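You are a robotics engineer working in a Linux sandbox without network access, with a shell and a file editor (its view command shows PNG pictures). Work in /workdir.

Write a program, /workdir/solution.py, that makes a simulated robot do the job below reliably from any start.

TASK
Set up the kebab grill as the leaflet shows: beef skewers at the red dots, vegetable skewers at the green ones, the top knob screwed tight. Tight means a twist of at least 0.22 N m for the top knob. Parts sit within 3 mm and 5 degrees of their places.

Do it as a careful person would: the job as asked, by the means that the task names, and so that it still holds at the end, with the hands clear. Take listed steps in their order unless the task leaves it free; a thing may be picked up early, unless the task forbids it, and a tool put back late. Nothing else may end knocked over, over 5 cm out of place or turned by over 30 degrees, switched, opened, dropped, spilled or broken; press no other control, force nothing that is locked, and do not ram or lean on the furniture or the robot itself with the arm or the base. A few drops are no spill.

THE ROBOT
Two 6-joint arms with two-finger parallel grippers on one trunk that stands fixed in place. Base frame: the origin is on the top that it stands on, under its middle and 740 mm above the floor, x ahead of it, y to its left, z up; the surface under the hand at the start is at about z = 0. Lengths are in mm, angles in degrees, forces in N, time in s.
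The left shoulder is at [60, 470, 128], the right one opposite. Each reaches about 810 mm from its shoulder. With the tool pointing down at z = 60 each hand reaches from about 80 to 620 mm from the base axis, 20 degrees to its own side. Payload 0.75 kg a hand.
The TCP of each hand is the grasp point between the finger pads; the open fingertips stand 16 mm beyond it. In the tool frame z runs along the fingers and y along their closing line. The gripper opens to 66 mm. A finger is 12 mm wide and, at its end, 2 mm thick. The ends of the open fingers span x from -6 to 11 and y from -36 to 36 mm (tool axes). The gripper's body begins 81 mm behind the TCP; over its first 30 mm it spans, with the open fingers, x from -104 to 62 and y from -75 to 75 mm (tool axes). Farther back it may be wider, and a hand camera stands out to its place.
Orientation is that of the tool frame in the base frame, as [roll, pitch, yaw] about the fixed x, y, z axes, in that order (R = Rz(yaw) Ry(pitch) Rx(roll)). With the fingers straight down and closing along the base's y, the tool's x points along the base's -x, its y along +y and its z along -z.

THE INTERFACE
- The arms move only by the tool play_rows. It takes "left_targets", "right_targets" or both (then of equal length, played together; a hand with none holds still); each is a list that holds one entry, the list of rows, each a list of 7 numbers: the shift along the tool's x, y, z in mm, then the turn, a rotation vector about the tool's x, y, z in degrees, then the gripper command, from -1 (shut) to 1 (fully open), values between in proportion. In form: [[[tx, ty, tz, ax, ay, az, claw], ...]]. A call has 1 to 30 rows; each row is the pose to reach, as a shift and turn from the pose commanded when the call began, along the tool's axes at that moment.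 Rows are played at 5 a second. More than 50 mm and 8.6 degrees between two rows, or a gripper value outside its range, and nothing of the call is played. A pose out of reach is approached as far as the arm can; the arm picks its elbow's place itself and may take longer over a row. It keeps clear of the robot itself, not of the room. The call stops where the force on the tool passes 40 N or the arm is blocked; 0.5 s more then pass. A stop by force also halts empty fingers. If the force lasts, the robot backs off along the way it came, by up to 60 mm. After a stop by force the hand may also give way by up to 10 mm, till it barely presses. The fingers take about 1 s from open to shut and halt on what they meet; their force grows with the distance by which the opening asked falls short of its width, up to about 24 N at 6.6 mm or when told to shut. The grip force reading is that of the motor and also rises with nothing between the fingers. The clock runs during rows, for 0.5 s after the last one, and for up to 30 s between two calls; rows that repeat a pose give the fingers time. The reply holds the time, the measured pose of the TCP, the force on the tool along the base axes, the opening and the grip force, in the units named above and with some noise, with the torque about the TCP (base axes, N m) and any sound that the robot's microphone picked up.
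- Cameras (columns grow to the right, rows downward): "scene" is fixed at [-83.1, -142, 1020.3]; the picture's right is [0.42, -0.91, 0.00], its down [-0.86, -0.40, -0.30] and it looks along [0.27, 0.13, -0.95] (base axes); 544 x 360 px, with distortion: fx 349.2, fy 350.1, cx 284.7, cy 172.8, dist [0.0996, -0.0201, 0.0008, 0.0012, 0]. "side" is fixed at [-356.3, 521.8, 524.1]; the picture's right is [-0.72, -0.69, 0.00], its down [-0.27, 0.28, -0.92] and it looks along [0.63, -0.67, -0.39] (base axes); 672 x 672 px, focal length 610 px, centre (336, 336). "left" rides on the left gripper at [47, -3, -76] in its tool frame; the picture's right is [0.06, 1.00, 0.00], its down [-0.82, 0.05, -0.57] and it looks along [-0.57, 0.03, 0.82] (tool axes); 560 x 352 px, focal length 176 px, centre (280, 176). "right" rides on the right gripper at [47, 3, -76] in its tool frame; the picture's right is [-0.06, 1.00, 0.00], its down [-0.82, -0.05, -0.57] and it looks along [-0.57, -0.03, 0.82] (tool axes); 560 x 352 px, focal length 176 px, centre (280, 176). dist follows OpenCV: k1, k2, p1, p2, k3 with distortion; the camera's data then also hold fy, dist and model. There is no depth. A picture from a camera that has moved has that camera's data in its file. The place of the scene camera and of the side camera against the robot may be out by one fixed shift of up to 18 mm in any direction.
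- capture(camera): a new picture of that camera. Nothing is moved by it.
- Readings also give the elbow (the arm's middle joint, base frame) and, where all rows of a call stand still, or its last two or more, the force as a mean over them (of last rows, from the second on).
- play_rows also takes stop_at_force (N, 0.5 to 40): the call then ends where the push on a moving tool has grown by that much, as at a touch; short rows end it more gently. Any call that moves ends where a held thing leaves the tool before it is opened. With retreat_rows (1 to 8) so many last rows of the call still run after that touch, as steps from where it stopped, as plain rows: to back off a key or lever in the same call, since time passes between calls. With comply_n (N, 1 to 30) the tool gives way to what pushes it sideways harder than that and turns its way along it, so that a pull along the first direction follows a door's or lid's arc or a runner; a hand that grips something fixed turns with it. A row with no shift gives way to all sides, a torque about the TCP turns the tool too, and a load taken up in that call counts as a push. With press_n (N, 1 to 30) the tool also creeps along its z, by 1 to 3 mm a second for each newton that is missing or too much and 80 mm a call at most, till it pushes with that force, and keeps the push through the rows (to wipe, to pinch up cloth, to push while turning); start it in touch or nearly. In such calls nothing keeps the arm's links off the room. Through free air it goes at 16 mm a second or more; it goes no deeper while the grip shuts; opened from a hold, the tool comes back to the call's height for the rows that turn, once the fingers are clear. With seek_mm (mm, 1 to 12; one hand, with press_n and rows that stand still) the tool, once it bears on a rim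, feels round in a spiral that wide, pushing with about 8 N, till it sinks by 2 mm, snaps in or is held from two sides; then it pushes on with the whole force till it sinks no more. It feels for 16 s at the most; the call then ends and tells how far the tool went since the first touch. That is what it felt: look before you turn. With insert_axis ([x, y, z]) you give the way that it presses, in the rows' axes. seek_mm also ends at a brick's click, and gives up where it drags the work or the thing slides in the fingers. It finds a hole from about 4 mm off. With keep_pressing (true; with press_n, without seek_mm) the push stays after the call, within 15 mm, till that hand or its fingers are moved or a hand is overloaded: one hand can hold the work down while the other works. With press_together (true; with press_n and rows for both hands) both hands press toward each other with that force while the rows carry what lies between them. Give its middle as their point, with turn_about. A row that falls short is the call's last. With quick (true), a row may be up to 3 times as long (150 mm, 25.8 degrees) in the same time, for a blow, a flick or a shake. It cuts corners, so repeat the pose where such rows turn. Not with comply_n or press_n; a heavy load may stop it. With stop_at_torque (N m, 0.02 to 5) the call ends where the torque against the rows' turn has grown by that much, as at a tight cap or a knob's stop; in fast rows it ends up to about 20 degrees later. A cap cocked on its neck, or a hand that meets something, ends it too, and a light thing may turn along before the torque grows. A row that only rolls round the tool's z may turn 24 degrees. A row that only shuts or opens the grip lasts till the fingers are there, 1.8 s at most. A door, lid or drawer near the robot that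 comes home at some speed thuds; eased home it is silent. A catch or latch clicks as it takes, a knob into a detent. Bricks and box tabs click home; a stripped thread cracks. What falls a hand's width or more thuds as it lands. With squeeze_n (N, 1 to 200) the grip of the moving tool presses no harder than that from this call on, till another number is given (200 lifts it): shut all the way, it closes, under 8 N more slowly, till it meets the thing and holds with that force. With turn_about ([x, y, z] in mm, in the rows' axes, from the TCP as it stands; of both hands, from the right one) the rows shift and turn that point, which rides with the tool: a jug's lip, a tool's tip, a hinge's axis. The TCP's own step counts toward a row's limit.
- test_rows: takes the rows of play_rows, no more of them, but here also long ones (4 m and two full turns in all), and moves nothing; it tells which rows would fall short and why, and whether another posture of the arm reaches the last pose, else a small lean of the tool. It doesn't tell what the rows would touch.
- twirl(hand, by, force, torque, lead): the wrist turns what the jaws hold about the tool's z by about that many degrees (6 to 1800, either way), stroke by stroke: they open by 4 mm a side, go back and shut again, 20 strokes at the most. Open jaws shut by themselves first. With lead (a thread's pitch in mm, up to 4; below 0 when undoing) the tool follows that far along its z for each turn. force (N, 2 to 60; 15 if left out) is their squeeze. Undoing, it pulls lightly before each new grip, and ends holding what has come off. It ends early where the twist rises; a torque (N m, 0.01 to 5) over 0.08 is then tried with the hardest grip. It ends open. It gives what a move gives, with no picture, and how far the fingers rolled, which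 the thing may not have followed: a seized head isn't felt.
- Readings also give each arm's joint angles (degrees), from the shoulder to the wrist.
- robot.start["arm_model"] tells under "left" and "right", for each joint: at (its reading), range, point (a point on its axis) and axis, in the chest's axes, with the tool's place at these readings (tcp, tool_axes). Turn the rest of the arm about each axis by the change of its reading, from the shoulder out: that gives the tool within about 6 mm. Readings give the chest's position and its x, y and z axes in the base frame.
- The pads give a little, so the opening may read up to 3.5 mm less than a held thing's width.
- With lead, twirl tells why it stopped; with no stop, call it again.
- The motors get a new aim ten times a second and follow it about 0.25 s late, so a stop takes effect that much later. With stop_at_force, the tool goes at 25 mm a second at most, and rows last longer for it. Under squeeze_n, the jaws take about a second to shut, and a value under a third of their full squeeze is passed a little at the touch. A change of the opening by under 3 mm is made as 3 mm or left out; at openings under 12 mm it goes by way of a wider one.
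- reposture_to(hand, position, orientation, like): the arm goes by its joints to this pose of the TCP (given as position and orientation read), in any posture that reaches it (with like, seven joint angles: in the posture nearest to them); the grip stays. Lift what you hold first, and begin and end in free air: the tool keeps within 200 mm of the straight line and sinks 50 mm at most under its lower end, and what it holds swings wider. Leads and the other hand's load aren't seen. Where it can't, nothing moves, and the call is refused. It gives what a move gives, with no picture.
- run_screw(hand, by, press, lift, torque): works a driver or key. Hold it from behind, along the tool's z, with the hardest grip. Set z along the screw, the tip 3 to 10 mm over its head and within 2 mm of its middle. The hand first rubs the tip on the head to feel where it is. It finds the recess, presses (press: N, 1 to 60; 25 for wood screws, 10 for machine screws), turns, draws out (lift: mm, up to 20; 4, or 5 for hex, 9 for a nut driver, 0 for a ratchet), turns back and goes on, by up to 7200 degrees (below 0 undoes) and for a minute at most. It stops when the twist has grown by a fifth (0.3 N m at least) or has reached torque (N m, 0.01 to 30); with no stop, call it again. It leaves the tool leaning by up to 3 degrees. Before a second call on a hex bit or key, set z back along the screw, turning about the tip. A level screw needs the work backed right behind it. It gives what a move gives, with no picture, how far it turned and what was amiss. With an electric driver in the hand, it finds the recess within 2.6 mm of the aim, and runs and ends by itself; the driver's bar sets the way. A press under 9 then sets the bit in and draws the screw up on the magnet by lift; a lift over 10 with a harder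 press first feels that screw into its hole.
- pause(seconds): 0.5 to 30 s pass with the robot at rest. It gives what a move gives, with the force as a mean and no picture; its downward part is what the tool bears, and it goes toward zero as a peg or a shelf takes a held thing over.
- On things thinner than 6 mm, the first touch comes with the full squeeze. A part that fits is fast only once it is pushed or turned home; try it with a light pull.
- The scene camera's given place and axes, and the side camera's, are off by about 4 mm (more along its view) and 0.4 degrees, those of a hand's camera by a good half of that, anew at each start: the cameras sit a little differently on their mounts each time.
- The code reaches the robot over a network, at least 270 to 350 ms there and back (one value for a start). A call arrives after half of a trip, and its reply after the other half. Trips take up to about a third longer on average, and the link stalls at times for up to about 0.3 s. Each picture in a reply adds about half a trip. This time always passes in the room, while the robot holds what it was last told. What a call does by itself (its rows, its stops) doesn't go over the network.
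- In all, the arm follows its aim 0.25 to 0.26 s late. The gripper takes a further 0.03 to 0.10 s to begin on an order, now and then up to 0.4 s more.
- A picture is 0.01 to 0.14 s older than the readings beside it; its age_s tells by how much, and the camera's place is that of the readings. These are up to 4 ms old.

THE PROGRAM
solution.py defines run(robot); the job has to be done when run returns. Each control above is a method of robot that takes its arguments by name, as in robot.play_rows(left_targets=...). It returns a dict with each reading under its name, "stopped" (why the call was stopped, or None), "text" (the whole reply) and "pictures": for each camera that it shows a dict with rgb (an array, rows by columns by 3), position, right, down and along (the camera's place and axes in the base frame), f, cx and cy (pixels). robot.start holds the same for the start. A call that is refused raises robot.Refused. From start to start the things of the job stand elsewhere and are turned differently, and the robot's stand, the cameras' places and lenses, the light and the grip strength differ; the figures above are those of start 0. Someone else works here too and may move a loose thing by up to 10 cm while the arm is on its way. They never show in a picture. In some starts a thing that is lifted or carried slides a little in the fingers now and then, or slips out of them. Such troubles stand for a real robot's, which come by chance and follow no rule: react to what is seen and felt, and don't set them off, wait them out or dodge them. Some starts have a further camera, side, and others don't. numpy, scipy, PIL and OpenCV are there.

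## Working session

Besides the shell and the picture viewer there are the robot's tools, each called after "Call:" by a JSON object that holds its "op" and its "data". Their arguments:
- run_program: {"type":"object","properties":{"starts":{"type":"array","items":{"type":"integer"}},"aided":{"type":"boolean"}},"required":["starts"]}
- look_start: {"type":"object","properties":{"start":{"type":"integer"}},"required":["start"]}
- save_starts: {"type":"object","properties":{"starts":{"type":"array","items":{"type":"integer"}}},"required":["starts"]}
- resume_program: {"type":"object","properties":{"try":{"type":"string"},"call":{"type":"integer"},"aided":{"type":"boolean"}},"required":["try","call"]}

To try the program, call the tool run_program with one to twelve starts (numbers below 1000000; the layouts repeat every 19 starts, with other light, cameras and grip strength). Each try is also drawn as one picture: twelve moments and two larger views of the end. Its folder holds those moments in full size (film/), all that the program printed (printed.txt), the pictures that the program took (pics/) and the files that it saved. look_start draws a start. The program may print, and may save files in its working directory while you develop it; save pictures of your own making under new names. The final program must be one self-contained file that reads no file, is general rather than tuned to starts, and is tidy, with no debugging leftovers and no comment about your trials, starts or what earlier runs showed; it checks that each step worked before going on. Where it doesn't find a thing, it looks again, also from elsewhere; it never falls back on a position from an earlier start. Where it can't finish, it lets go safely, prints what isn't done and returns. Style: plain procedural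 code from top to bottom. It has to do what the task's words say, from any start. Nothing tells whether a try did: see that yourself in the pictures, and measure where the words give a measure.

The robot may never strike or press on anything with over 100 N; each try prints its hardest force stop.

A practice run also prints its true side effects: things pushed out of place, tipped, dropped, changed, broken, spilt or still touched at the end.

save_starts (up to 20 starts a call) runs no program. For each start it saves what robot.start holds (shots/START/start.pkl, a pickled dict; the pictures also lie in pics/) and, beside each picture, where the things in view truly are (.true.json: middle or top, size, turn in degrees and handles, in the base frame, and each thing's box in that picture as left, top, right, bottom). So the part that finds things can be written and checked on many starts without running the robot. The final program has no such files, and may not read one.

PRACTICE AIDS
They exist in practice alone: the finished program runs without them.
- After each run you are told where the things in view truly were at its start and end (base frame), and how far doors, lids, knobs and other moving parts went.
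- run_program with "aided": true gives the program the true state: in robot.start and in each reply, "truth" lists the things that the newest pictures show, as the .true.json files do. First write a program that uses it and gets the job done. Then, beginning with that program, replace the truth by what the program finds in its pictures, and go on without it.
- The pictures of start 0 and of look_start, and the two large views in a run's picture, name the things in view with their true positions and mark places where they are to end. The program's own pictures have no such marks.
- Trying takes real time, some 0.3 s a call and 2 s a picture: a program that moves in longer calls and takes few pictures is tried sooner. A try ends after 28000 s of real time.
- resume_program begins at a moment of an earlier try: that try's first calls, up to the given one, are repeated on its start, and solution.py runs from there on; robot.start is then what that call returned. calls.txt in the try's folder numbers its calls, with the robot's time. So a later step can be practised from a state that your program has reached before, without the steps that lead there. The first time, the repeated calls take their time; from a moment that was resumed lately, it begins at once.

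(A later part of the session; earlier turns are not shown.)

```bash
cd /workdir && cat src/g_survey.py src/g_zlost.py
```

```text
# ---------------------------------------------------------------- survey of the table from above

CELL = 2.5
GRID = np.stack(np.meshgrid(np.arange(-100, 760, CELL), np.arange(-560, 560, CELL), [0.0], indexing="ij"), -1)[:, :, 0]
PATCH = np.stack(np.meshgrid(*[np.arange(-50, 51) * CELL] * 2, indexing="ij"), -1)
RACK = np.array([[i * 62.0, j * 62.0, 0] for i in (-1, 0, 1) for j in (-0.5, 0.5)])


def add_shades(view):
    """Adds maps of how grey, light, red and green each pixel is against the wood of the table."""
    logs = np.log(view["rgb"] + 6)
    warm, plum, light = logs @ [1, 0, -1], logs @ [1, -2, 1], logs.mean(-1)
    table = GRID[(GRID[..., 0] > 0) & (GRID[..., 0] < 560) & (np.abs(GRID[..., 1]) < 400)][::7]
    uv = project(view, table)
    wood = sample(np.dstack([warm, plum, light]).astype(np.float32), uv[sample(view["open"], uv) > 0.99])
    wood = np.median(wood[wood[:, 0] >= np.percentile(wood[:, 0], 45)], 0)
    view["shades"] = np.dstack([np.clip((wood[0] - warm - 0.04) / 0.28, 0, 1), np.clip(light - wood[2], -1, 1),
                                np.clip((plum - wood[1] - 0.15) / 0.4, 0, 1), np.clip((wood[1] - plum - 0.15) / 0.3, 0, 1)]).astype(np.float32)
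    return view


def from_above(view, z):
    return sample(view["shades"], project(view, GRID + [0, 0, z]))


def band(r0, r1, at=(0, 0)):
    r = norm(PATCH - at, axis=-1)
    return np.clip(np.minimum(r - r0 if r0 else CELL, r1 - r) / CELL + 0.5, 0, 1)


def mean_in(image, mask):
    return cv2.filter2D(image, -1, (mask / mask.sum()).astype(np.float32), borderType=cv2.BORDER_REPLICATE)


def peaks(score, least, apart, count):
    """Places and heights of the best peaks of a score map."""
    score, found = score.copy(), []
    while len(found) < count and score.max() > least:
        at = GRID.reshape(-1, 3)[np.argmax(score)]
        found.append((at, float(score.max())))
        score[norm(GRID - at, axis=-1) < apart] = -9
    return found


def spot_base(view):
    top = from_above(view, PLATE)
    both = top[..., 0] + top[..., 1]
    found = peaks(np.minimum(mean_in(top[..., 0], band(60, 97)), mean_in(both, band(85, 99)) - mean_in(both, band(104, 116))), 0.45, 200, 1)
    return found[0][0] if found else None


def star_mask(yaw, grow):
    mask = band(0, 12 + grow)
    for a in yaw + np.arange(6) * np.pi / 3:
        along, across = PATCH @ [np.cos(a), np.sin(a)], PATCH @ [-np.sin(a), np.cos(a)]
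        spoke = np.clip((2.5 + grow - np.abs(across)) / CELL + 0.5, 0, 1) * (along > 0) * (along < PEGS - 9)
        mask = np.maximum.reduce([mask, spoke, band(max(8 - grow, 0), 11 + grow, polar(PEGS, a)[:2])])
    return mask


def ring_score(view, r, z):
    """How well the picture's edges run round a level circle about each place."""
    top = cv2.GaussianBlur(sample(view["rgb"], project(view, GRID + [0, 0, z])), (0, 0), 0.6)
    slope = ((cv2.Sobel(top, -1, 0, 1) + 1j * cv2.Sobel(top, -1, 1, 0)) ** 2).mean(-1) / 64
    slope /= np.abs(slope) + 9
    kernel = band(r - 2.5, r + 2.5)
    kernel = kernel * np.exp(2j * bearing(PATCH)) / kernel.sum()
    return sum(cv2.filter2D(np.float32(f(slope)), -1, np.float32(f(kernel))) for f in (np.real, np.imag))


def part_scores(view):
    """For each kind of part, how well it would explain the picture at each place, and how much this picture counts there."""
    grey, light = np.moveaxis(from_above(view, 12)[..., :2], -1, 0)
    body, hole, round_it = mean_in(grey, band(15, 25)), mean_in(grey, band(0, 8)), mean_in(grey, band(31, 40))
    scores = {"cup": np.minimum(body, hole + 0.1) - round_it,
              "collar": body - round_it - 0.8 * hole + 0.4 * mean_in(light, band(15, 25)),
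              "knob": np.minimum(mean_in(grey, band(0, 14)) - mean_in(grey, band(21, 29)), -1.3 * mean_in(light, band(0, 6))),
              "guard": ring_score(view, 22, 164)}
    grey = from_above(view, 4)[..., 0]
    scores["star"] = np.max([mean_in(grey, star_mask(a, 0)) - 1.5 * mean_in(grey, band(0, 82) * (1 - star_mask(a, 5)))
                             for a in rad(np.arange(0, 60, 5))], 0)
    eye = view["T"][:3, 3]
    steep = np.float32((eye[2] / norm(GRID - eye, axis=-1)) ** 4)
    return {kind: (score, steep * sample(view["open"], project(view, GRID + [0, 0, SHAPES[kind][0][2]]))) for kind, score in scores.items()}


def skewer_scores(views):
    """How well a beef or a vegetable skewer, standing at each place, would explain the pictures."""
    sums = 0
    for view in views:
        weight = view["open"][..., None] * (1 if "hand" in view else 1 + len(views) / 6)
        image = np.dstack([add_shades(dict(view))["shades"][..., 2:] * weight, weight])
        sums = sums + np.mean([sample(image, project(view, GRID + [0, 0, z])) for z in np.arange(50, 195, 12)], 0)
    return sums[..., :2] / (sums[..., 2:] + 0.2)


def spot_rack(food, slots, old, reach):
    """The rack's pose, within reach of an old one, at which skewers in those slots explain the map of food; None if there is none."""
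    food = food.max(-1) * (norm((GRID - grill["T"][:3, 3])[..., :2], axis=-1) > RIM)
    food = mean_in(food, band(0, 6)) - 0.7 * mean_in(food, band(22, 34))
    yaws = rad(np.arange(-90, 90, 3))
    turns = turn(2, yaws) @ old[:3, :3]
    racks = np.array([mean_in(food, sum(band(0, 3, p[:2]) for p in slots @ R.T)) for R in turns]) - 0.02 * np.abs(yaws)[:, None, None]
    away = norm(GRID - old[:3, 3], axis=-1) / reach
    racks = (racks - 0.04 * away) * (away < 1)
    found = peaks(racks.max(0), 0.1, 200, 1)
    return frame(found[0][0], turns[np.argmax(racks.max((1, 2)))]) if found else None


def spot_leaflet(view):
    """The middle of the leaflet's foot, with x into the leaflet, and the foot's length; None if it isn't seen."""
    top = from_above(view, 5)
    paper = (cv2.GaussianBlur(top[..., 0], (0, 0), 1) > 0.4) & (GRID[..., 0] > 380) & (GRID[..., 0] < 680)
    paper |= (top[..., 2:].max(-1) > 0.2) | (top[..., 1] < -0.5)
    paper = ndimage.binary_opening(ndimage.binary_fill_holes(paper & (GRID[..., 0] > 380)), np.ones((27, 45)))
    labels, n = ndimage.label(paper & (np.abs(GRID[..., 1]) < 480))
    if not n:
        return None
    paper = labels == 1 + np.argmax(np.bincount(labels.ravel())[1:])
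    columns = np.flatnonzero(paper.any(0))
    foot = GRID[paper.argmax(0)[columns], columns]
    foot = foot[foot[:, 0] < np.percentile(foot[:, 0], 20) + 25]
    slope, x = np.polyfit(foot[:, 1], foot[:, 0], 1)
    y = (foot[0, 1] + foot[-1, 1]) / 2
    return frame([x + slope * y, y, 0], turn(2, -np.arctan(slope))), foot[-1, 1] - foot[0, 1]


def best_views(views, kind, T, count=2):
    """The hand pictures that show a place best."""
    top = SHAPES[kind][-1][2]
    P = apply(T, np.r_[polar(SHAPES[kind][-1][0], np.arange(6.0), top), [[0, 0, top / 2]]])
    walls = walls_round(T)
    rated = [((sample(v["open"], project(v, P)) * unblocked(v["T"][:3, 3], P, walls)).mean() ** 4 * v["T"][2, 3]
              / norm(v["T"][:3, 3] - P[-1]) ** 2, i) for i, v in enumerate(views) if "hand" in v]
    return [views[i] for worth, i in sorted(rated, reverse=True)[:count] if worth > 4e-4]


def add_heat(heat, view):
    """Adds a picture's evidence for standing parts to the sums."""
    for kind, (score, weight) in part_scores(add_shades(view)).items():
        heat[kind] = heat.get(kind, 0) + np.float32([score * weight, weight])
    del view["shades"]


def look_down(at, top=0.0, size=40.0, distances=(170, 340), unlike=None):
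    """A picture of a place from above, from another side than a given one, by the hand that gets there; None if neither does."""
    P = at + np.r_[polar(size, np.arange(6.0), top), [[0, 0, 0]]]
    shunned = unit(unlike["T"][:3, 3] - at) if unlike else np.zeros(3)
    for h in sorted(HANDS, key=lambda h: norm(SHOULDER[h] - at) + dice.uniform(0, 120)):
        park(OTHER[h])
        view = peer(h, P, walls_round(frame(at)), distances, (50, 88), lambda ways: np.minimum(norm(ways - shunned, axis=-1), 0.8) ** 2)
        if view:
            return view
    return None


def look_round(at, size, distances):
    """Pictures of a place from two sides, as far as the hands get there."""
    first = look_down(at, 0, size, distances)
    return [view for view in (first, look_down(at, 0, size, distances, first)) if view]


def on_table(at):
    return frame([at[0], at[1], grill["T"][2, 3]])


def vacant(score, lost=None):
    """The score map without the places that are taken or out of reach."""
    taken = [[*grill["T"][:2, 3], 112], [0, 0, 70]] + [[*p[:2], 40] for p in posts["rack"]] + [[*SHOULDER[h][:2], 115] for h in HANDS]
    taken += [[*p["T"][:2, 3], SHAPES[p["kind"]][0][0] + 12] for p in parts if not p["placed"] and p is not lost]
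    score = score * (GRID[..., 0] > -40) * (np.abs(GRID[..., 1]) < 520)
    for x, y, r in taken:
        score[np.hypot(GRID[..., 0] - x, GRID[..., 1] - y) < r] = 0
    return score


def find_standing(views, heat, kind, count):
    """Poses of up to so many parts of a kind; doubtful ones get a closer look."""
    found, doubtful = [], []
    for at, height in peaks(vacant(heat[kind][0] / (heat[kind][1] + 0.2)), 0.15, 40, count + 6):
        shown = best_views(views, kind, on_table(at)) if height > {"collar": 0.2, "guard": 0.25}.get(kind, 0.35) else []
        T, share = locate(shown, kind, on_table(at), 12) if shown else (None, 0)
        if share > 0.6 or share + height > 1.3:
            found.append((share + height, T))
        else:
            doubtful.append((height, on_table(at)))
    for height, T in doubtful[:4]:
        view = look_down(T[:3, 3], SHAPES[kind][-1][2]) if len(found) < count else None
        if view:
            views.append(view)
            T, share = locate([view], kind, T, 14)
            log("doubt", kind, height, share, T[:3, 3])
            found += [(share, T)] * int(share > 0.6 or share + height > 1.25)
    return [T for _, T in sorted(found, key=lambda f: -f[0])[:count]]


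def note_rack(views, reach):
    """Finds the rack within reach of where it was, and notes where the skewers stand that are still in it."""
    waiting = [p for p in parts if "slot" in p]
    food, slots = skewer_scores(views), np.array([p["slot"] for p in waiting])
    rack = spot_rack(food, slots, bot["rack"], reach)
    if rack is None:
        return False
    bot["rack"] = rack
    posts["rack"] = np.array([[*p[:2], r, 0, top] for r, top in ((11, 38), (36, 9)) for p in apply(rack, RACK)])
    greenness = [food[norm(GRID - p, axis=-1) < 7].mean(0) @ [-1, 1] for p in apply(rack, slots)]
    for part, slot in zip(waiting, slots[np.argsort(greenness)]):
        part.update(slot=slot, T=raised(on_table(apply(rack, slot)), IN_RACK))
        mark_part(part)
    return True


def mark_clutter(x, gap):
    """Marks the low things that lie about on the left, but for a lane of that half width at x."""
    for side, end in ((-1, 150), (1, 690)):
        half = max(side * (end - x) - gap, 0) / 2
        slabs["clutter", side] = frame([end - side * half, 550, 0]), np.array([half, 205, 35 if half else 0])


def stand_clear():
    """Marks what is fixed in the room and takes both hands out of the picture."""
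    posts["mast"] = np.array([[0, 0, 55, 0, 110], [-20, 0, 45, 0, 250], [-60, 0, 45, 200, 400], [-110, 0, 50, 350, 600]], float)
    slabs["wall"] = frame([800, 0, 0]), np.array([150, 2000, 2000])
    slabs["other kit"] = frame([450, 750, 0]), np.array([250, 300, 220])
    mark_clutter(420, 0)
    slabs["leaflet"] = frame([440, -170, 0], turn(1, rad(28))) @ frame([100, 0, 160]), np.array([100, 280, 170])
    beware(frame([380, 0, 0]), [320, 320, 205])
    for h in HANDS:
        renew_aim(h)
        T = arms[h]["T"]
        a = bearing(T[:3, 3] - SHOULDER[h])
        glide(h, frame(T[:3, 3] + polar(-45, a, 60), turn(2, a) @ turn(1, rad(-12)) @ turn(2, -a) @ T[:3, :3]), 1.0)
    slabs["tall"] = frame([275, 40, 0]), np.array([70, 90, 260])
    for h in HANDS:
        park(h)


def survey():
    """Finds the base, the leaflet and the rack, calibrates the arms and finds all parts."""
    for attempt in range(4):
        scene = add_shades(look("scene"))
        at = spot_base(scene)
        if at is None:
            continue
        grill["T"] = frame(at)
        bot["rack"] = spot_rack(skewer_scores([scene]), RACK, frame([350, 0, 0]), 420)
        if bot["rack"] is None:
            continue
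        slabs.pop("tall", None)
        mark_base(25)
        beware(frame([380, 0, 0]), [280, 300, 165])
        posts["rack"] = np.array([[*bot["rack"][:2, 3], 112, 0, 205]])
        views = calibrate()
        if views:
            break
        for h in HANDS:
            correct_arm(h, np.zeros(6), arms[h]["given mount"])
    else:
        trouble("the grill's base or the skewers aren't found")
    bot["scene shift"] = frame(np.r_[grill["T"][:2, 3] - at[:2], 0])
    scene = look("scene")
    bot["first scene"] = scene["rgb"]
    for k, slot in enumerate(RACK):
        add_part(SKEWERS[k // 3], raised(on_table(apply(bot["rack"], slot)), IN_RACK))["slot"] = slot
    if not note_rack([scene] + views, 420):
        trouble("the skewers aren't found")
    leaflet = spot_leaflet(add_shades(scene))
    if leaflet is not None:
        slabs["leaflet"] = leaflet[0] @ frame([-10, 0, 0], turn(1, rad(28))) @ frame([100, 0, 160]), np.array([100, leaflet[1] / 2 + 15, 170])
    heat = {}
    for view in [scene] + views:
        add_heat(heat, view)
    for kind, count in (("star", 1), ("guard", 1), ("collar", 1), ("cup", 6), ("knob", 1)):
        for T in find_standing(views, heat, kind, count):
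            add_part(kind, T)
    beware()



# ---------------------------------------------------------------- looking for a part that is lost

# tilts at which a part can come to rest, each with the height of its foot's middle
RESTS = {"collar": ((0, 0), (180, 21), (90, 28), (30, 14)), "guard": ((0, 0), (90, 22.5)), "star": ((0, 0),),
         "cup": ((0, 0), (118, 29.4), (75, 21), (180, 42), (22, 8)), "knob": ((0, 0), (180, 21.4), (90, 16.5)),
         **{k: ((90, 13), (75, 3), (105, 54)) for k in SKEWERS}}


def hide_known(view):
    """Marks the things whose places are known as unseen in a picture."""
    for x, y, r, foot, top in np.vstack([*posts.values(), *[arm_posts(h) for h in HANDS if h != view.get("hand")]]):
        P = np.vstack([polar(1.05 * r + 2, np.arange(12) * np.pi / 6, z) for z in np.linspace(foot, top, 4)]) + [x, y, 0]
        P = P[apply(inv(view["T"]), P)[:, 2] > 20]
        if len(P):
            cover(view, P, 1)
    T, half = slabs["leaflet"]
    P = apply(T, half * np.array([[-0.9, y, z] for y in np.linspace(-1, 1, 7) for z in np.linspace(-1, 1, 7)]))
    P = P[apply(inv(view["T"]), P)[:, 2] > 20]
    if len(P):
        cover(view, P, 1)


def strange_map(view, kind):
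    """How much the picture shows, at each place, of something that may be a lost part of that kind."""
    view = dict(view, open=view["open"].copy())
    hide_known(view)
    logs = cv2.GaussianBlur(np.log(view["rgb"] + 20), (0, 0), 0.8)
    busy = np.clip(norm(np.dstack([cv2.Sobel(logs, -1, 1, 0), cv2.Sobel(logs, -1, 0, 1)]), axis=-1) / 1.2 - 0.15, 0, 1)
    busy = food_map(view, kind) if kind in SKEWERS else busy
    if "hand" not in view:
        change = logs - cv2.GaussianBlur(np.log(bot["first scene"] + 20), (0, 0), 0.8)
        busy = busy * np.clip(cv2.dilate(norm(change - np.median(change, (0, 1)), axis=-1), np.ones((3, 3))) / 0.15 - 0.5, 0, 1)
    busy = sample(np.float32(busy * view["open"]), project(view, GRID + 15 * UP))
    busy = mean_in(busy, band(0, size_of(kind)) + band(0, 0.6 * size_of(kind))) * size_of(kind) / 25
    return busy * (GRID[..., 0] > -60) * (GRID[..., 0] < 660) * (np.abs(GRID[..., 1]) < 500)


def size_of(kind):
    return max(SHAPES[kind][0][0], SHAPES[kind][-1][2] / 2.5)


def search(view, kind, at):
    """Looks for a part that has come to rest in any way about a place; returns its pose and the share of its edges that agree."""
    out, length = norm((at - grill["T"][:3, 3])[:2]), SHAPES[kind][-1][2]
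    floors = grill["T"][2, 3] + np.array([0] * int(out > RIM - 25) + [PLATE] * int(out < RIM))
    yaws = rad(np.arange(0, 180, 4) if kind == "guard" else np.arange(0, 360, 6 if kind in SKEWERS else 10))
    starts = np.array([frame([at[0], at[1], floor], turn(2, yaw)) @ frame([-length / 2 * np.sin(rad(tilt)), 0, z], turn(1, rad(tilt)))
                       for floor in floors for tilt, z in RESTS[kind] for yaw in (yaws if tilt % 180 else [0])])
    if kind not in SKEWERS:
        return locate([view], kind, starts, 36 if kind == "guard" else 26, tries=20)
    poses = np.vstack([shifted(T, 28, 4) for T in starts])
    score = food_scores(view, kind, poses) - 0.4 * np.abs(poses[:, 2, 2])
    return locate([view], kind, poses[np.argsort(-score)[:8]], 12, tries=8) if score.max() > 0.3 else (starts[0], 0.0)


def nearness(at, scale):
    return 1 / (1 + (norm((GRID - at)[..., :2], axis=-1) / scale) ** 2)


def in_sight(view, kind, T):
    """The share of a part's edges that the fingers and the picture's border leave in view."""
    C = inv(T) @ view["T"]
    return sample(view["open"], project(view, part_edges(kind, C)[:, :3], C)).mean()


def scan(view, part, spot, guesses):
    """The best pose of a part that a hand's picture shows, among the guesses or about a spot, and the share of its edges that agree."""
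    kind = part["kind"]
    reach, lean = (14, 1e-4) if kind in SKEWERS else (9, 0.06 if kind == "star" else 0.02)
    found = [locate([view], kind, guesses, reach, 2.0, lean=lean) if len(guesses) else (None, 0.0)]
    if found[0][1] > 0.65:
        return found[0]
    places = [at for at, _ in peaks(strange_map(view, kind) * nearness(spot, 90), 0.08, 1.8 * size_of(kind), 2)]
    found += [search(view, kind, at) for at in places + [spot] * int(norm((spot - grill["T"][:3, 3])[:2]) < RIM + 40)]
    if kind not in SKEWERS:
        score, weight = part_scores(add_shades(view))[kind]
        found += [locate([view], kind, on_table(at), 14) for at, _ in peaks(vacant(score * (weight > 0.1), part) * nearness(spot, 150), 0.15, 40, 2)]
    others = np.array([p["T"][:3, 3] for p in parts if p is not part] + [[0, 0, 0]])
    found = [(T, share * min(in_sight(view, kind, T) / 0.7, 1)) for T, share in found if share and norm(others - T[:3, 3], axis=1).min() > 9]
    return max(found, key=lambda f: f[1], default=(None, 0.0))


def find_again(part, lasts, guesses):
    """Looks for a part: where the scene has changed, at the guessed poses, about its last places, and then all over the table."""
    kind, top, last = part["kind"], SHAPES[part["kind"]][-1][2], lasts[0]
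    posts.pop(part["name"], None)
    changes = peaks(strange_map(look("scene"), kind) * nearness(last, 200), 0.05, 1.8 * size_of(kind), 3)
    likely = [(at, []) for at, height in changes if height > 0.25] + [(G[0, :3, 3], G) for G in guesses]
    likely += [(at, []) for at, height in changes if height <= 0.25] + [(at, []) for at in lasts]
    rest = sorted((np.array([x, y, 0.0]) for x in (110, 290, 470) for y in (-330, -160, 10, 180, 330)), key=lambda at: norm(at - last))
    beware(on_table(last), [170, 170, top + 15])
    log("LOOK FOR", part["name"], last, str([(tuple(int(c) for c in at[:2]), round(x, 2)) for at, x in changes]))
    for spot, poses in 2 * likely + [(at, []) for at in rest]:
        view = look_down(spot, 10, 1.3 * size_of(kind), (150 + top, 340 + top / 2))
        T, share = scan(view, part, spot, poses) if view else (None, 0.0)
        log("scan", spot, share, *([T[:3, 3], deg(np.arccos(T[2, 2]))] if share else []))
        if share > 0.62:
            break
    beware()
    if share <= 0.62:
        trouble("the %s isn't found" % kind)
    part["T"] = T
    mark_part(part)


def move_base(T):
    """Notes the base's new pose; what is on it has gone along."""
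    for part in parts:
        if part["placed"]:
            part["T"] = T @ inv(grill["T"]) @ part["T"]
    grill["T"] = T
    mark_base()


def fit_base(view, spread, track=True):
    """False if a hand's picture shows that the base isn't where it was; small shifts are tracked."""
    B = grill["T"]
    shot = view, lambda u: inv(B @ nudge(np.r_[u[:3], 0, 0, u[3]])) @ view["T"], base_edges
    u, _, share, count = fit([shot], np.zeros(4), [spread, spread, 0.4, spread / 160])
    log("base", share, count, u * [1, 1, 1, 57])
    if track and share > 0.6 and count > 14:
        move_base(B @ nudge([u[0], u[1], 0, 0, 0, u[3]]))
    return share > 0.4 or count < 25


def find_base(h):
    """Has a free hand look, from afar and then from near, where the base is."""
    for attempt in range(4):
        B, rim = grill["T"], polar(RIM, np.arange(6.0), PLATE)
        beware(B, [120, 120, STUD_TOP])
        view = peer(h, apply(B, rim), posts["mast"], (280, 450), (40, 85))
        beware()
        if view is None:
            continue
        if fit_base(view, 0.8):
            break
        at = spot_base(add_shades(view))
        sight = sight_base(view, B if at is None or attempt == 3 else on_table(at) @ frame(R=B[:3, :3]), True)
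        log("FIND BASE", at, sight is not None)
        if sight:
            T = view["T"] @ inv(sight[0])
            move_base(on_table(T[:3, 3]) @ frame(R=turn(2, bearing(T[:3, 0]))))
            fit_base(view, 4.0)
            view = peer(h, apply(grill["T"], rim), posts["mast"], (170, 300), (40, 85))
            if view is None or fit_base(view, 3.0):
                break
    log("BASE AT", grill["T"][:3, 3], deg(bearing(grill["T"][:3, 0])))
    park(h)
```

```bash
cd /workdir && sed -n 1,430p src/h_work.py
```

```text
# ---------------------------------------------------------------- choosing grasps

# height of the fingers' lowest corner on the part, how far they reach past its axis, its width, room to open, tilts by preference
GRASPS = {"collar": (1.5, 5, 56, 10, (53, 46, 57)), "guard": (141, 12, 45, 21, (50, 60, 40, 70)),
          "cup": (19, 11, 20, 24, (25, 33, 15, 42, 50)), "star": (5.5, 6, 25, 22, (20, 30, 10, 40, 50)),
          "knob": (3, 8, 33, 22, (20, 10, 28, 36)), "ring": (-6.5, 6, 25, 20, (20, 30, 10, 40)),
          **{k: (157, 8, 9.6, 26, (25, 35, 15, 45, 55)) for k in SKEWERS}}
# where to pinch a part that is only to be put elsewhere: height, width, room to open, least and widest angle from its axis
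PINCHES = {"collar": [(6, 56, 10, 20, 160)], "guard": [(140, 45, 21, 20, 120), (82, 45, 21, 70, 110)],
           "cup": [(33, 20, 24, 20, 90), (13, 52, 14, 90, 180)], "star": [(12, 25, 22, 20, 60)], "knob": [(11, 33, 22, 20, 160)],
           **{k: [(168, 9.6, 18, 20, 140), (18, 4, 22, 60, 160)] for k in SKEWERS}}
# height of the part's foot on the grill, how far above that it meets its guide, how far above it comes in, how far above it counts as home
SEATS = {"collar": (45, 175, 222, 4), "guard": (57, 10, 213, 5.5), "cup": (45, 12, 28, 4.5), "star": (222, 32, 46, 4),
         "knob": (247, 8, 24, 3), **{k: (60, 27, 42, 5) for k in SKEWERS}}
# how much better it is to have the camera above the fingers than under them
OVERHEAD = {"collar": 0, "guard": 8, "cup": 3, "star": 0, "knob": 4, **{k: -12 for k in SKEWERS}}
AZIMUTHS = rad(np.arange(0, 360, 10))
# The star's hub has eight sides and turns in the fingers unless they lie on two of them, as at every third of these azimuths.
HUB_AZIMUTHS, HUB_FLATS = rad(np.arange(7.5, 360, 15)), 24.3
BACK, LIFT = 45.0, 45.0


def grasp_pose(kind, tilt, roll, azimuth=0.0):
    """The tool's pose in the frame of the part that it holds."""
    low, past = GRASPS[kind][:2]
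    return frame([0, 0, low + past * np.cos(tilt) + 6 * np.sin(tilt)], tool_axes(azimuth, tilt, roll)) @ frame([0, 0, past - 16])


def room_for(h, T, opening, skip=()):
    """How much room the arm has at each of these tool poses; the fingertips may come closer than the rest."""
    balls = hand_balls(opening)
    balls[:, 3] -= np.clip(balls[:, 2] + 20, 0, 30) * 0.3
    q = ik(h, T).reshape(-1, 6)
    return np.minimum(clearance(h, q, balls, tuple(skip) + (OTHER[h],)), 8 + joint_room(h, q)).reshape(T.shape[:-2])


def room_to_set(h, jaws, T, top, skip=(), wide=0.75):
    """The room to back off from these tool poses, and to go straight up from them; the jaws are a width and the room to open."""
    poses = [T @ frame([0, 0, -BACK])] + [raised(T, z) for z in np.linspace(0, top, 2 + int(top // 70))]
    return room_for(h, np.stack(poses), jaws[0] + wide * jaws[1], skip).min(0)


def room_to_take(h, part, G):
    return room_to_set(h, part["jaws"], part["T"] @ G, lift_for(part["kind"], part["T"]), [part["name"]], 1.0)


def lift_for(kind, T):
    """How far a part at this pose must be raised to be free, also of the post."""
    foot = apply(inv(grill["T"]), T[:3, 3])
    return max(SEATS[kind][0] + SEATS[kind][2] - foot[2], 10) if norm(foot[:2]) < 15 else LIFT


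def seat_of(kind, place):
    """Where a part belongs: on the post, or on the peg of that number."""
    return grill["T"] @ frame(polar(0 if place is None else PEGS, (place or 0) * np.pi / 3, SEATS[kind][0]))


def choose_move(loose, places):
    """Takes the place that is hardest to fill, and gives it with the best part, hand and grasp, and the room that the arm has."""
    kind = loose[0]["kind"]
    azimuths = HUB_AZIMUTHS if kind == "star" else AZIMUTHS
    G = np.array([[grasp_pose(kind, rad(tilt), roll, azimuths) for roll in (0, np.pi)] for tilt in GRASPS[kind][4]])
    take = np.array([[room_to_take(h, part, G) for h in HANDS] for part in loose])[..., None]
    q = np.array([[ik(h, part["T"] @ G) for h in HANDS] for part in loose])[..., None, :]
    liking = np.array([0, OVERHEAD[kind]])[:, None, None] - max(OVERHEAD[kind], 0) - 1.5 * np.arange(len(G))[:, None, None, None]
    liking = liking + 0.03 * np.minimum(take, 40) - 0.5 * np.abs(q[..., 3])
    choices = []
    for place in places:
        T = seat_of(kind, place) @ G
        room = np.array([room_to_set(h, GRASPS[kind][2:4], T, SEATS[kind][2], [p["name"] for p in loose if on_seat(p, place, 30)]) for h in HANDS])
        room = np.minimum(take, room[..., None, :])
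        if kind == "star":
            room = np.where(np.abs(wrap(azimuths[:, None] - azimuths, np.pi / 3)) < 0.01, room, -99)
            room = np.minimum(room, np.min([np.roll(room.max(-1, keepdims=True), k, -2) for k in (-1, 1)], 0))
        swirl = np.abs(q[..., 5] - np.array([ik(h, T)[..., None, :, 5] for h in HANDS]))
        worth = np.minimum(room, 18) + 3 * np.minimum(room - 6, 0) + liking - 3 * np.maximum(swirl - 2, 0)
        k = np.unravel_index(np.argmax(worth), worth.shape)
        choices.append((np.maximum(worth.max((1, 2, 3, 4, 5)), 0).sum(), place, loose[k[0]], HANDS[k[1]], G[k[2:5]], room[k]))
    return min(choices, key=lambda c: c[0] + 1000 * (c[-1] < 3))[1:]


def choose_pinch(part):
    """The hand and the grasp, as near the part's axis as can be, to take it from where it lies."""
    choices = []
    for height, width, spare, least, widest in PINCHES[part["kind"]]:
        tilts = np.arange(least, widest + 1, 10)[:, None, None]
        G = frame([0, 0, height], tool_axes(AZIMUTHS, rad(tilts), np.array([[0], [np.pi]]))) @ frame([0, 0, min(GRASPS[part["kind"]][1], 7) - 16])
        tips = apply(part["T"] @ G.reshape(-1, 4, 4), [[x, y * (width + spare + 4), 16] for x in (-6, 6) for y in (-0.5, 0.5)])
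        over_table = tips[..., 2].min(1).reshape(G.shape[:3]) - grill["T"][2, 3]
        room = np.minimum([room_to_take(h, dict(part, jaws=(width, spare)), G) for h in HANDS], 6 + 3 * over_table)
        worth = np.minimum(room, 13) + 3 * np.minimum(room - 8, 0) - 0.15 * tilts + dice.uniform(0, 1, room.shape) - 2 * len(choices)
        k = np.unravel_index(np.argmax(worth), worth.shape)
        log("PINCH", part["name"], width, HANDS[k[0]], int(tilts.ravel()[k[1]]), int(k[2]), room[k])
        choices += [(worth[k], (width, spare), HANDS[k[0]], G[k[1:]])] * int(room[k] > 2)
    if not choices:
        trouble("there is no room to take the " + part["kind"])
    _, part["jaws"], h, G = max(choices, key=lambda c: c[0])
    return h, G


# ---------------------------------------------------------------- taking and carrying

def hold(h, part, G):
    """Notes the tool's pose on the part that it holds."""
    part["grasp"] = G
    balls = part_balls(part["kind"])
    arms[h]["load"] = np.c_[apply(inv(G), balls[:, :3]), balls[:, 3]]


def holding(h, part):
    return abs(arms[h]["opening"] + 1.5 - part["jaws"][0]) < 4.5


def check_hold(h, part):
    if not holding(h, part):
        trouble("the %s isn't in the fingers" % part["kind"])


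def pinch_of(kind, G):
    """The frame on the part's axis where the pads press, with its y along their closing line."""
    return frame(apply(G, [0, 0, 16 - GRASPS[kind][1]]) * UP, turn(2, bearing(G[:3, 1]) - np.pi / 2))


def approach(h, part, G):
    """Goes to just before the part, with a look at it from above and one from near."""
    kind, views = part["kind"], []
    park(OTHER[h])
    set_grip(h, sum(part["jaws"]))
    for lifts in ((80, 55, 30), (0,)):
        qs = ik(h, np.array([raised(part["T"] @ G @ frame([0, 0, -BACK]), z) for z in lifts]))
        if not any(travel(h, q) for q in qs[clearance(h, qs) > (12 if lifts[0] else 0)][:1]):
            if lifts[0]:
                continue
            trouble("there is no way to the " + kind)
        view = look(h)
        if kind in SKEWERS and not upright(part["T"]) and in_sight(view, kind, part["T"]) < 0.6:
            continue
        views.append(view)
        posts.pop(part["name"], None)
        T, share = locate(views[-1:], kind, part["T"], 6 if len(views) > 1 else 22 if kind in SKEWERS else 14)
        log("locate", part["name"], share, T[:3, 3] - part["T"][:3, 3])
        if share < (0.4 if kind in SKEWERS else 0.5) or "slot" in part and norm((T - part["T"])[:2, 3]) > 14:
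            trouble("the %s isn't where it was" % kind)
        T = T @ frame(R=turn(2, -wrap(bearing((inv(part["T"]) @ T)[:3, 0]), np.pi / 3) * (kind != "star")))
        part["T"] = T if len(views) == 1 or upright(T) else locate(views, kind, T, 3)[0]
        mark_part(part)


def grip(h, part, G):
    """Shuts the fingers on the part before them; the pads centre it and set its axis parallel to them."""
    kind, T = part["kind"], part["T"]
    glide(h, T @ G @ frame([0, 0, -BACK + 10]), 0.3)
    glide(h, T @ G, 0.3)
    settle(h, (0, 0, 8), 1.2, 3)
    miss = miss_at(h, (0, 0, 8))
    if norm(miss) > 7:
        trouble("the fingers don't get round the " + kind)
    set_grip(h, 0)
    log("shut", miss, arms[h]["opening"], bot["reply"][h + "_grasp_force"])
    check_hold(h, part)
    pinch = pinch_of(kind, G)
    P = inv(arms[h]["T"]) @ T @ pinch
    P = nudge(np.r_[P[:3, 3] * [1, 0, 1], np.cross(P[:3, 2], unit(P[:3, 2] * [1, 0, 1]))]) @ frame(R=P[:3, :3])
    posts.pop(part["name"], None)
    part.pop("slot", None)
    hold(h, part, pinch @ inv(P))


def held_pose(h, part):
    return arms[h]["T"] @ inv(part["grasp"])


def lift(h, part):
    glide(h, raised(fk(h, arms[h]["goal"]), lift_for(part["kind"], held_pose(h, part))), 0.25)
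    check_hold(h, part)


def bring(h, part, seats, top):
    """Carries the part to above that one of the seats which suits the arm best, and gives its number."""
    room = room_to_set(h, part["jaws"], seats @ part["grasp"], top)
    qs = ik(h, raised(seats @ part["grasp"], top))
    worth = np.minimum(room, 20) - 0.5 * np.abs(qs[:, 3]) - 0.3 * np.abs(qs - arms[h]["q"]).sum(1)
    best = [k for k in np.argsort(-worth)[:3] if room[k] > 1]
    for level in (True, False):
        for k in best:
            log("bring", level, room[k], deg(qs[k]))
            if travel(h, qs[k], 14, level):
                check_hold(h, part)
                return k
    trouble("there is no way to carry the " + part["kind"])


def measure_hold(h, part, view):
    """Finds in the hand's own picture how the part sits in the fingers."""
    kind, G = part["kind"], part["grasp"]
    pinch = pinch_of(kind, G)
    step, tip, most, slide = {"star": (1.5, 3.0, 15, 12), "guard": (1.0, 1.0, 30, 21)}.get(kind, (0.75, 2.5, 20, 18))
    x, z, pitch, yaw = (a.ravel() for a in np.meshgrid(np.arange(-4.5 // step, 5 // step + 1) * step, np.arange(-slide, 4.1, 1.5),
                                                       rad(np.arange(-most, most + 0.1, tip)), rad(np.arange(-16, 17, 2) if kind == "star" else 0)))
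    poses = view["tool"] @ inv(G) @ pinch @ frame(np.c_[x, 0 * x, z], turn(1, pitch) @ turn(2, yaw)) @ inv(pinch)
    score = edge_scores(view, part_edges(kind, G @ arms[h]["mount"]), inv(view["T"]) @ poses)
    cost = 0.004 * np.hypot(x, z) + (0.5 if kind == "knob" else 0.25) * np.abs(pitch)
    doubt = [1.0, 0.3, 1.0] + ([0.03] * 3 if kind == "star" else [0.008, 0.008 if kind == "knob" else 0.02, 1e-4])
    T, share = best_fit([view], lambda _, C: part_edges(kind, C), poses, score, cost, pinch[2, 3], lambda T: ((T @ pinch)[:3, :3], doubt), 7)
    log("hold", kind, share, *(lambda D: (D[:3, 3], deg(rotvec(D[:3, :3]))))(inv(pinch) @ G @ inv(view["tool"]) @ T @ pinch))
    log("note", view.update(kind=kind, G0=G, G1=inv(T) @ view["tool"], holder=view["tool"], share=share))
    if share > 0.45:
        hold(h, part, inv(T) @ view["tool"])


def watch(h, part):
    """Takes the other hand to where it sees a held skewer from the side, clear of the holder's next moves; gives its picture or None."""
    T, closing = held_pose(h, part), arms[h]["T"][:3, 1]
    alike = np.array([p["T"][:3, 3] - T[:3, 3] for p in parts if p["kind"] == part["kind"] and p is not part])

    def liking(ways):
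        aside = np.abs(np.cross(ways[:, None], alike)[..., 2]).min(1)
        return (0.02 + (ways @ closing) ** 4) * np.clip(aside / 40, 0.3, 1)

    walls, last = walls_round(T), ik(h, raised(arms[h]["T"], -50) @ frame([0, 0, -BACK]))
    sweep = np.vstack([arm_posts(h), arm_posts(h, last)]) - [0, 0, 0, 25, 0]
    posts["sweep"] = sweep[sweep[:, 2] > 8]
    P = apply(T, np.vstack([polar(8, np.arange(4) * np.pi / 2, z) for z in (5, 30, 60, 100)]))
    view = peer(OTHER[h], P, walls, (110, 280), (-5, 28), liking)
    del posts["sweep"]
    return view


def sight_skewer(h, part, view, bare):
    """The grasp on a skewer as the other hand's picture shows it, by the food and by the rod's end if that is bare; None if unseen."""
    kind, G = part["kind"], part["grasp"]
    pinch = pinch_of(kind, G)

    def swung(pitch, z):
        return view["tools"][h] @ inv(G) @ pinch @ frame(polar(0, pitch, z), turn(1, pitch)) @ inv(pinch)

    pitch, z = (a.ravel() for a in np.meshgrid(rad(np.arange(-21, 21.1, 0.35)), np.arange(-36, 13 if bare else 28, 1.5)))
    score = food_scores(view, kind, swung(pitch, z)) - 0.4 * np.abs(pitch) - 0.004 * np.abs(z)
    k = np.argmax(score)
    fine = pitch[k] + rad(np.arange(-1.4, 1.41, 0.07))
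    rod = rod_scores(view, swung(fine, z[k])) * np.exp(-0.5 * ((fine - pitch[k]) / rad(0.9)) ** 2)
    log("side", score[k], -165 * pitch[k], z[k], "rod", rod.max(), -165 * fine[np.argmax(rod)], "square", abs(unit(view["T"][:3, 3] - held_pose(h, part)[:3, 3]) @ arms[h]["T"][:3, 1]))
    log("note", view.update(kind=kind, G1=G, holder=view["tools"][h], side=True))
    if score[k] < 0.4:
        return None
    return inv(swung(fine[np.argmax(rod)] if bare and rod.max() > 40 else pitch[k], z[k] * (abs(z[k]) > 5))) @ view["tools"][h]


def base_in_place(h, view):
    """Checks the base in a picture of that hand, past its load."""
    for *centre, r in arms[h]["load"]:
        cover(view, centre + r * np.vstack([np.eye(3), -np.eye(3)]) * 1.3, 2, arms[h]["mount"])
    return fit_base(view, 0.8)


# ---------------------------------------------------------------- setting parts on the grill

# The skewers are all left leaning the same way round the post. The star is turned to meet them, and then back to right them.
LEAN, STAR_TURN = 6.0, rad(-1.8)


def round_post(place):
    return grill["T"][:3, :3] @ polar(1, (place + 1.5) * np.pi / 3)


def set_skewers():
    return [p for p in parts if p["kind"] in SKEWERS and p["placed"]]


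def leans():
    """How far the handles of the skewers on the grill lean round the post."""
    return np.array([(p["T"] - seat_of(p["kind"], p["place"]))[:3, 3] @ round_post(p["place"]) for p in set_skewers()])


def on_seat(part, place, high=None):
    """Whether the part stands on that seat, or no higher than given above it."""
    kind = part["kind"]
    off = part["T"][:3, 3] - seat_of(kind, place)[:3, 3]
    return upright(part["T"]) and norm(off[:2]) < (11 if kind in SKEWERS else 4.5) and -8 < off[2] < (high or SEATS[kind][3])


def sits_well(part, place):
    """Whether the part is on its seat, and a skewer leans as it should."""
    off = (part["T"] - seat_of(part["kind"], place))[:3, 3]
    return on_seat(part, place) and (part["kind"] not in SKEWERS or norm((off - LEAN * round_post(place))[:2]) < 4.5)


def note_placed(part, place):
    kind = part["kind"]
    part.update(placed=True, place=place, checked=False)
    posts.pop(part["name"], None)
    x, y, z = apply(inv(grill["T"]), seat_of(kind, place)[:3, 3] + (LEAN / 2 * round_post(place) if kind in SKEWERS else 0))
    grill["on"][part["name"]] = [[x, y, r, z + foot, z + top] for r, foot, top in SHAPES[kind]]
    mark_base()


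def note_loose(part):
    part["placed"] = False
    grill["on"].pop(part["name"], None)
    mark_part(part)


def foot_of(h, part, seat):
    return apply(inv(seat), held_pose(h, part)[:3, 3])


def sink(h, part, seat, z, pace=0.15):
    """Sends the part's foot to that height over the seat; gives the height that it gets to."""
    glide(h, raised(seat @ part["grasp"], z), pace)
    check_hold(h, part)
    log("  at", float(z), foot_of(h, part, seat), bot["reply"][h + "_force"])
    return foot_of(h, part, seat)[2]


def wiggle(h, part, seat, z, sizes=(1.5, 3.0, 4.5, 6.0)):
    """Circles and twists the part, ever wider, where it bears at that height; True as soon as it sinks."""
    a, twist = np.arange(19) * np.pi / 6, rad(1.5)
    if part["kind"] == "star":
        sizes, twist = (sizes, 0) if z > SEATS["star"][1] - 2.5 else (sizes[:2], twist)
    for size in sizes:
        ways = frame(polar(size * np.minimum(1, np.minimum(a, a[::-1])), 1.3 * a, z - 8), turn(2, twist * size * np.sin(a)))
        play(h, ik(h, seat @ ways @ part["grasp"]))
        log("  wiggle", size, foot_of(h, part, seat)[2], bot["reply"][h + "_force"])
        if foot_of(h, part, seat)[2] < z - 3:
            return True
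    return False


def push_home(h, part, seat, start):
    """Lowers the part along its guide till it bears, with a wiggle where it sticks; True if it may be let go there."""
    kind = part["kind"]
    home = SEATS[kind][3]
    for level in np.linspace(max(start, -7), -7, 1 + int(np.ceil(max(start + 7, 0) / 22))):
        z = sink(h, part, seat, level)
        if z > max(level + 7, home):
            if kind in SKEWERS or not wiggle(h, part, seat, z):
                return False
            z = sink(h, part, seat, level)
    if kind in ("guard", "knob"):
        wiggle(h, part, seat, z, [2.0])
        z = sink(h, part, seat, -7)
    if z < -3.5:
        z = sink(h, part, seat, -13)
    return -7 < z < home


def lower(h, part, seat):
    """Lines the part up just over its guide and lowers it; True if it goes on."""
    (_, entry, top, _), foot = SEATS[part["kind"]], inv(part["grasp"])[:3, 3]
    if top > entry + 25:
        sink(h, part, seat, top, 0.2)
        settle(h, foot, 1.5, 2)
    for level in np.linspace(top, entry + 6, 2 + (top - entry) // 24)[1:]:
        z = sink(h, part, seat, level)
        if z > level + 7 and not (part["kind"] not in SKEWERS and wiggle(h, part, seat, z)):
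            return False
    settle(h, foot, 0.7, 4)
    return push_home(h, part, seat, entry - 11)


def insert(h, part, place):
    """Carries the held part to its place and onto its guide, measuring anew for each try; gives the seat, turned as the part is."""
    kind, top, spin = part["kind"], SEATS[part["kind"]][2], None
    turns = frame(R=turn(2, AZIMUTHS[::6] if kind == "star" else AZIMUTHS))
    for attempt in range(7 if kind in SKEWERS else 5):
        spin = turns[bring(h, part, seat_of(kind, place) @ turns, top)] if spin is None else spin
        view = look(h)
        if kind not in SKEWERS:
            measure_hold(h, part, view)
        there = base_in_place(h, view)
        side = watch(h, part) if there and kind in SKEWERS else None
        if not there or side and not fit_base(side, 0.8, False) or attempt == 1 and kind == "knob":
            find_base(OTHER[h])
            spin = None
            continue
        seat = seat_of(kind, place) @ spin
        G = sight_skewer(h, part, side, True) if side else None
        if G is not None:
            slid = (held_pose(h, part) - arms[h]["T"] @ inv(G))[2, 3]
            hold(h, part, G)
            if slid > 9:
                glide(h, raised(fk(h, arms[h]["goal"]), slid), 0.2)
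                continue
        aside = polar(4.0, bearing((seat @ part["grasp"])[:3, 2]) + np.pi * attempt) * (kind in SKEWERS and attempt > (4 if side else 0))
        if lower(h, part, frame(aside) @ seat @ frame(R=turn(2, leans().mean() / PEGS if kind == "star" else 0))):
            G = sight_skewer(h, part, look(OTHER[h]), False) if side else None
            tip = np.zeros(3) if G is None else apply(inv(seat) @ arms[h]["T"], inv(G)[:3, 3])
            if norm(tip[:2]) < 8 and tip[2] < 12:
                return seat
        sink(h, part, seat, top, 0.3)
        if kind == "star":
            break
    trouble("the %s doesn't go on" % kind)


def release(h, part):
    width, spare = part["jaws"]
    check_hold(h, part)
    part["T"] = held_pose(h, part)
    set_grip(h, width + 0.75 * spare, 2)
    arms[h]["load"] = NOTHING
    glide(h, fk(h, arms[h]["goal"]) @ frame([0, 0, -BACK]), 0.3)


def above_seat(kind, seat):
    """The poses at which a part may be found on its guide."""
    return np.array([raised(seat, z) for z in np.arange(-5 * (kind == "knob"), 1 if kind in SKEWERS else min(SEATS[kind][1], 25) + 5, 5)])


def leave(h, part, place, seat):
    """Gives the part its last touch, lets go and looks where it is."""
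    kind, z = part["kind"], foot_of(h, part, seat)[2]
    aim = raised(seat, z - 3) @ frame(R=turn(2, STAR_TURN * (kind == "star")))
    if kind in SKEWERS:
        pivot = raised(seat, 13)[:3, 3]
        glide(h, nudge(np.r_[pivot, np.cross(UP, round_post(place)) * (LEAN + 1.5) / 155]) @ frame(-pivot) @ raised(aim, 2) @ part["grasp"], 0.1)
        settle(h, (0, 0, 8), 1.2, 3)
        aim = frame(LEAN * round_post(place)) @ aim
    else:
        sink(h, part, aim, 0)
    release(h, part)
    view = look(h)
    T, share = locate([view], kind, above_seat(kind, seat), 10 if kind in SKEWERS else 3, 0.5 if kind in SKEWERS else 4.0)
    part["T"] = T if share > 0.5 else raised(aim, 3)
    part["touches"] += 1
    log("LEFT", part["name"], share, apply(frame(R=turn(2, -(place or 0) * np.pi / 3)) @ inv(seat_of(kind, place)), T[:3, 3]), deg(bearing((inv(seat) @ T)[:3, 0])))
    if not base_in_place(h, view):
        mark_part(part)
```

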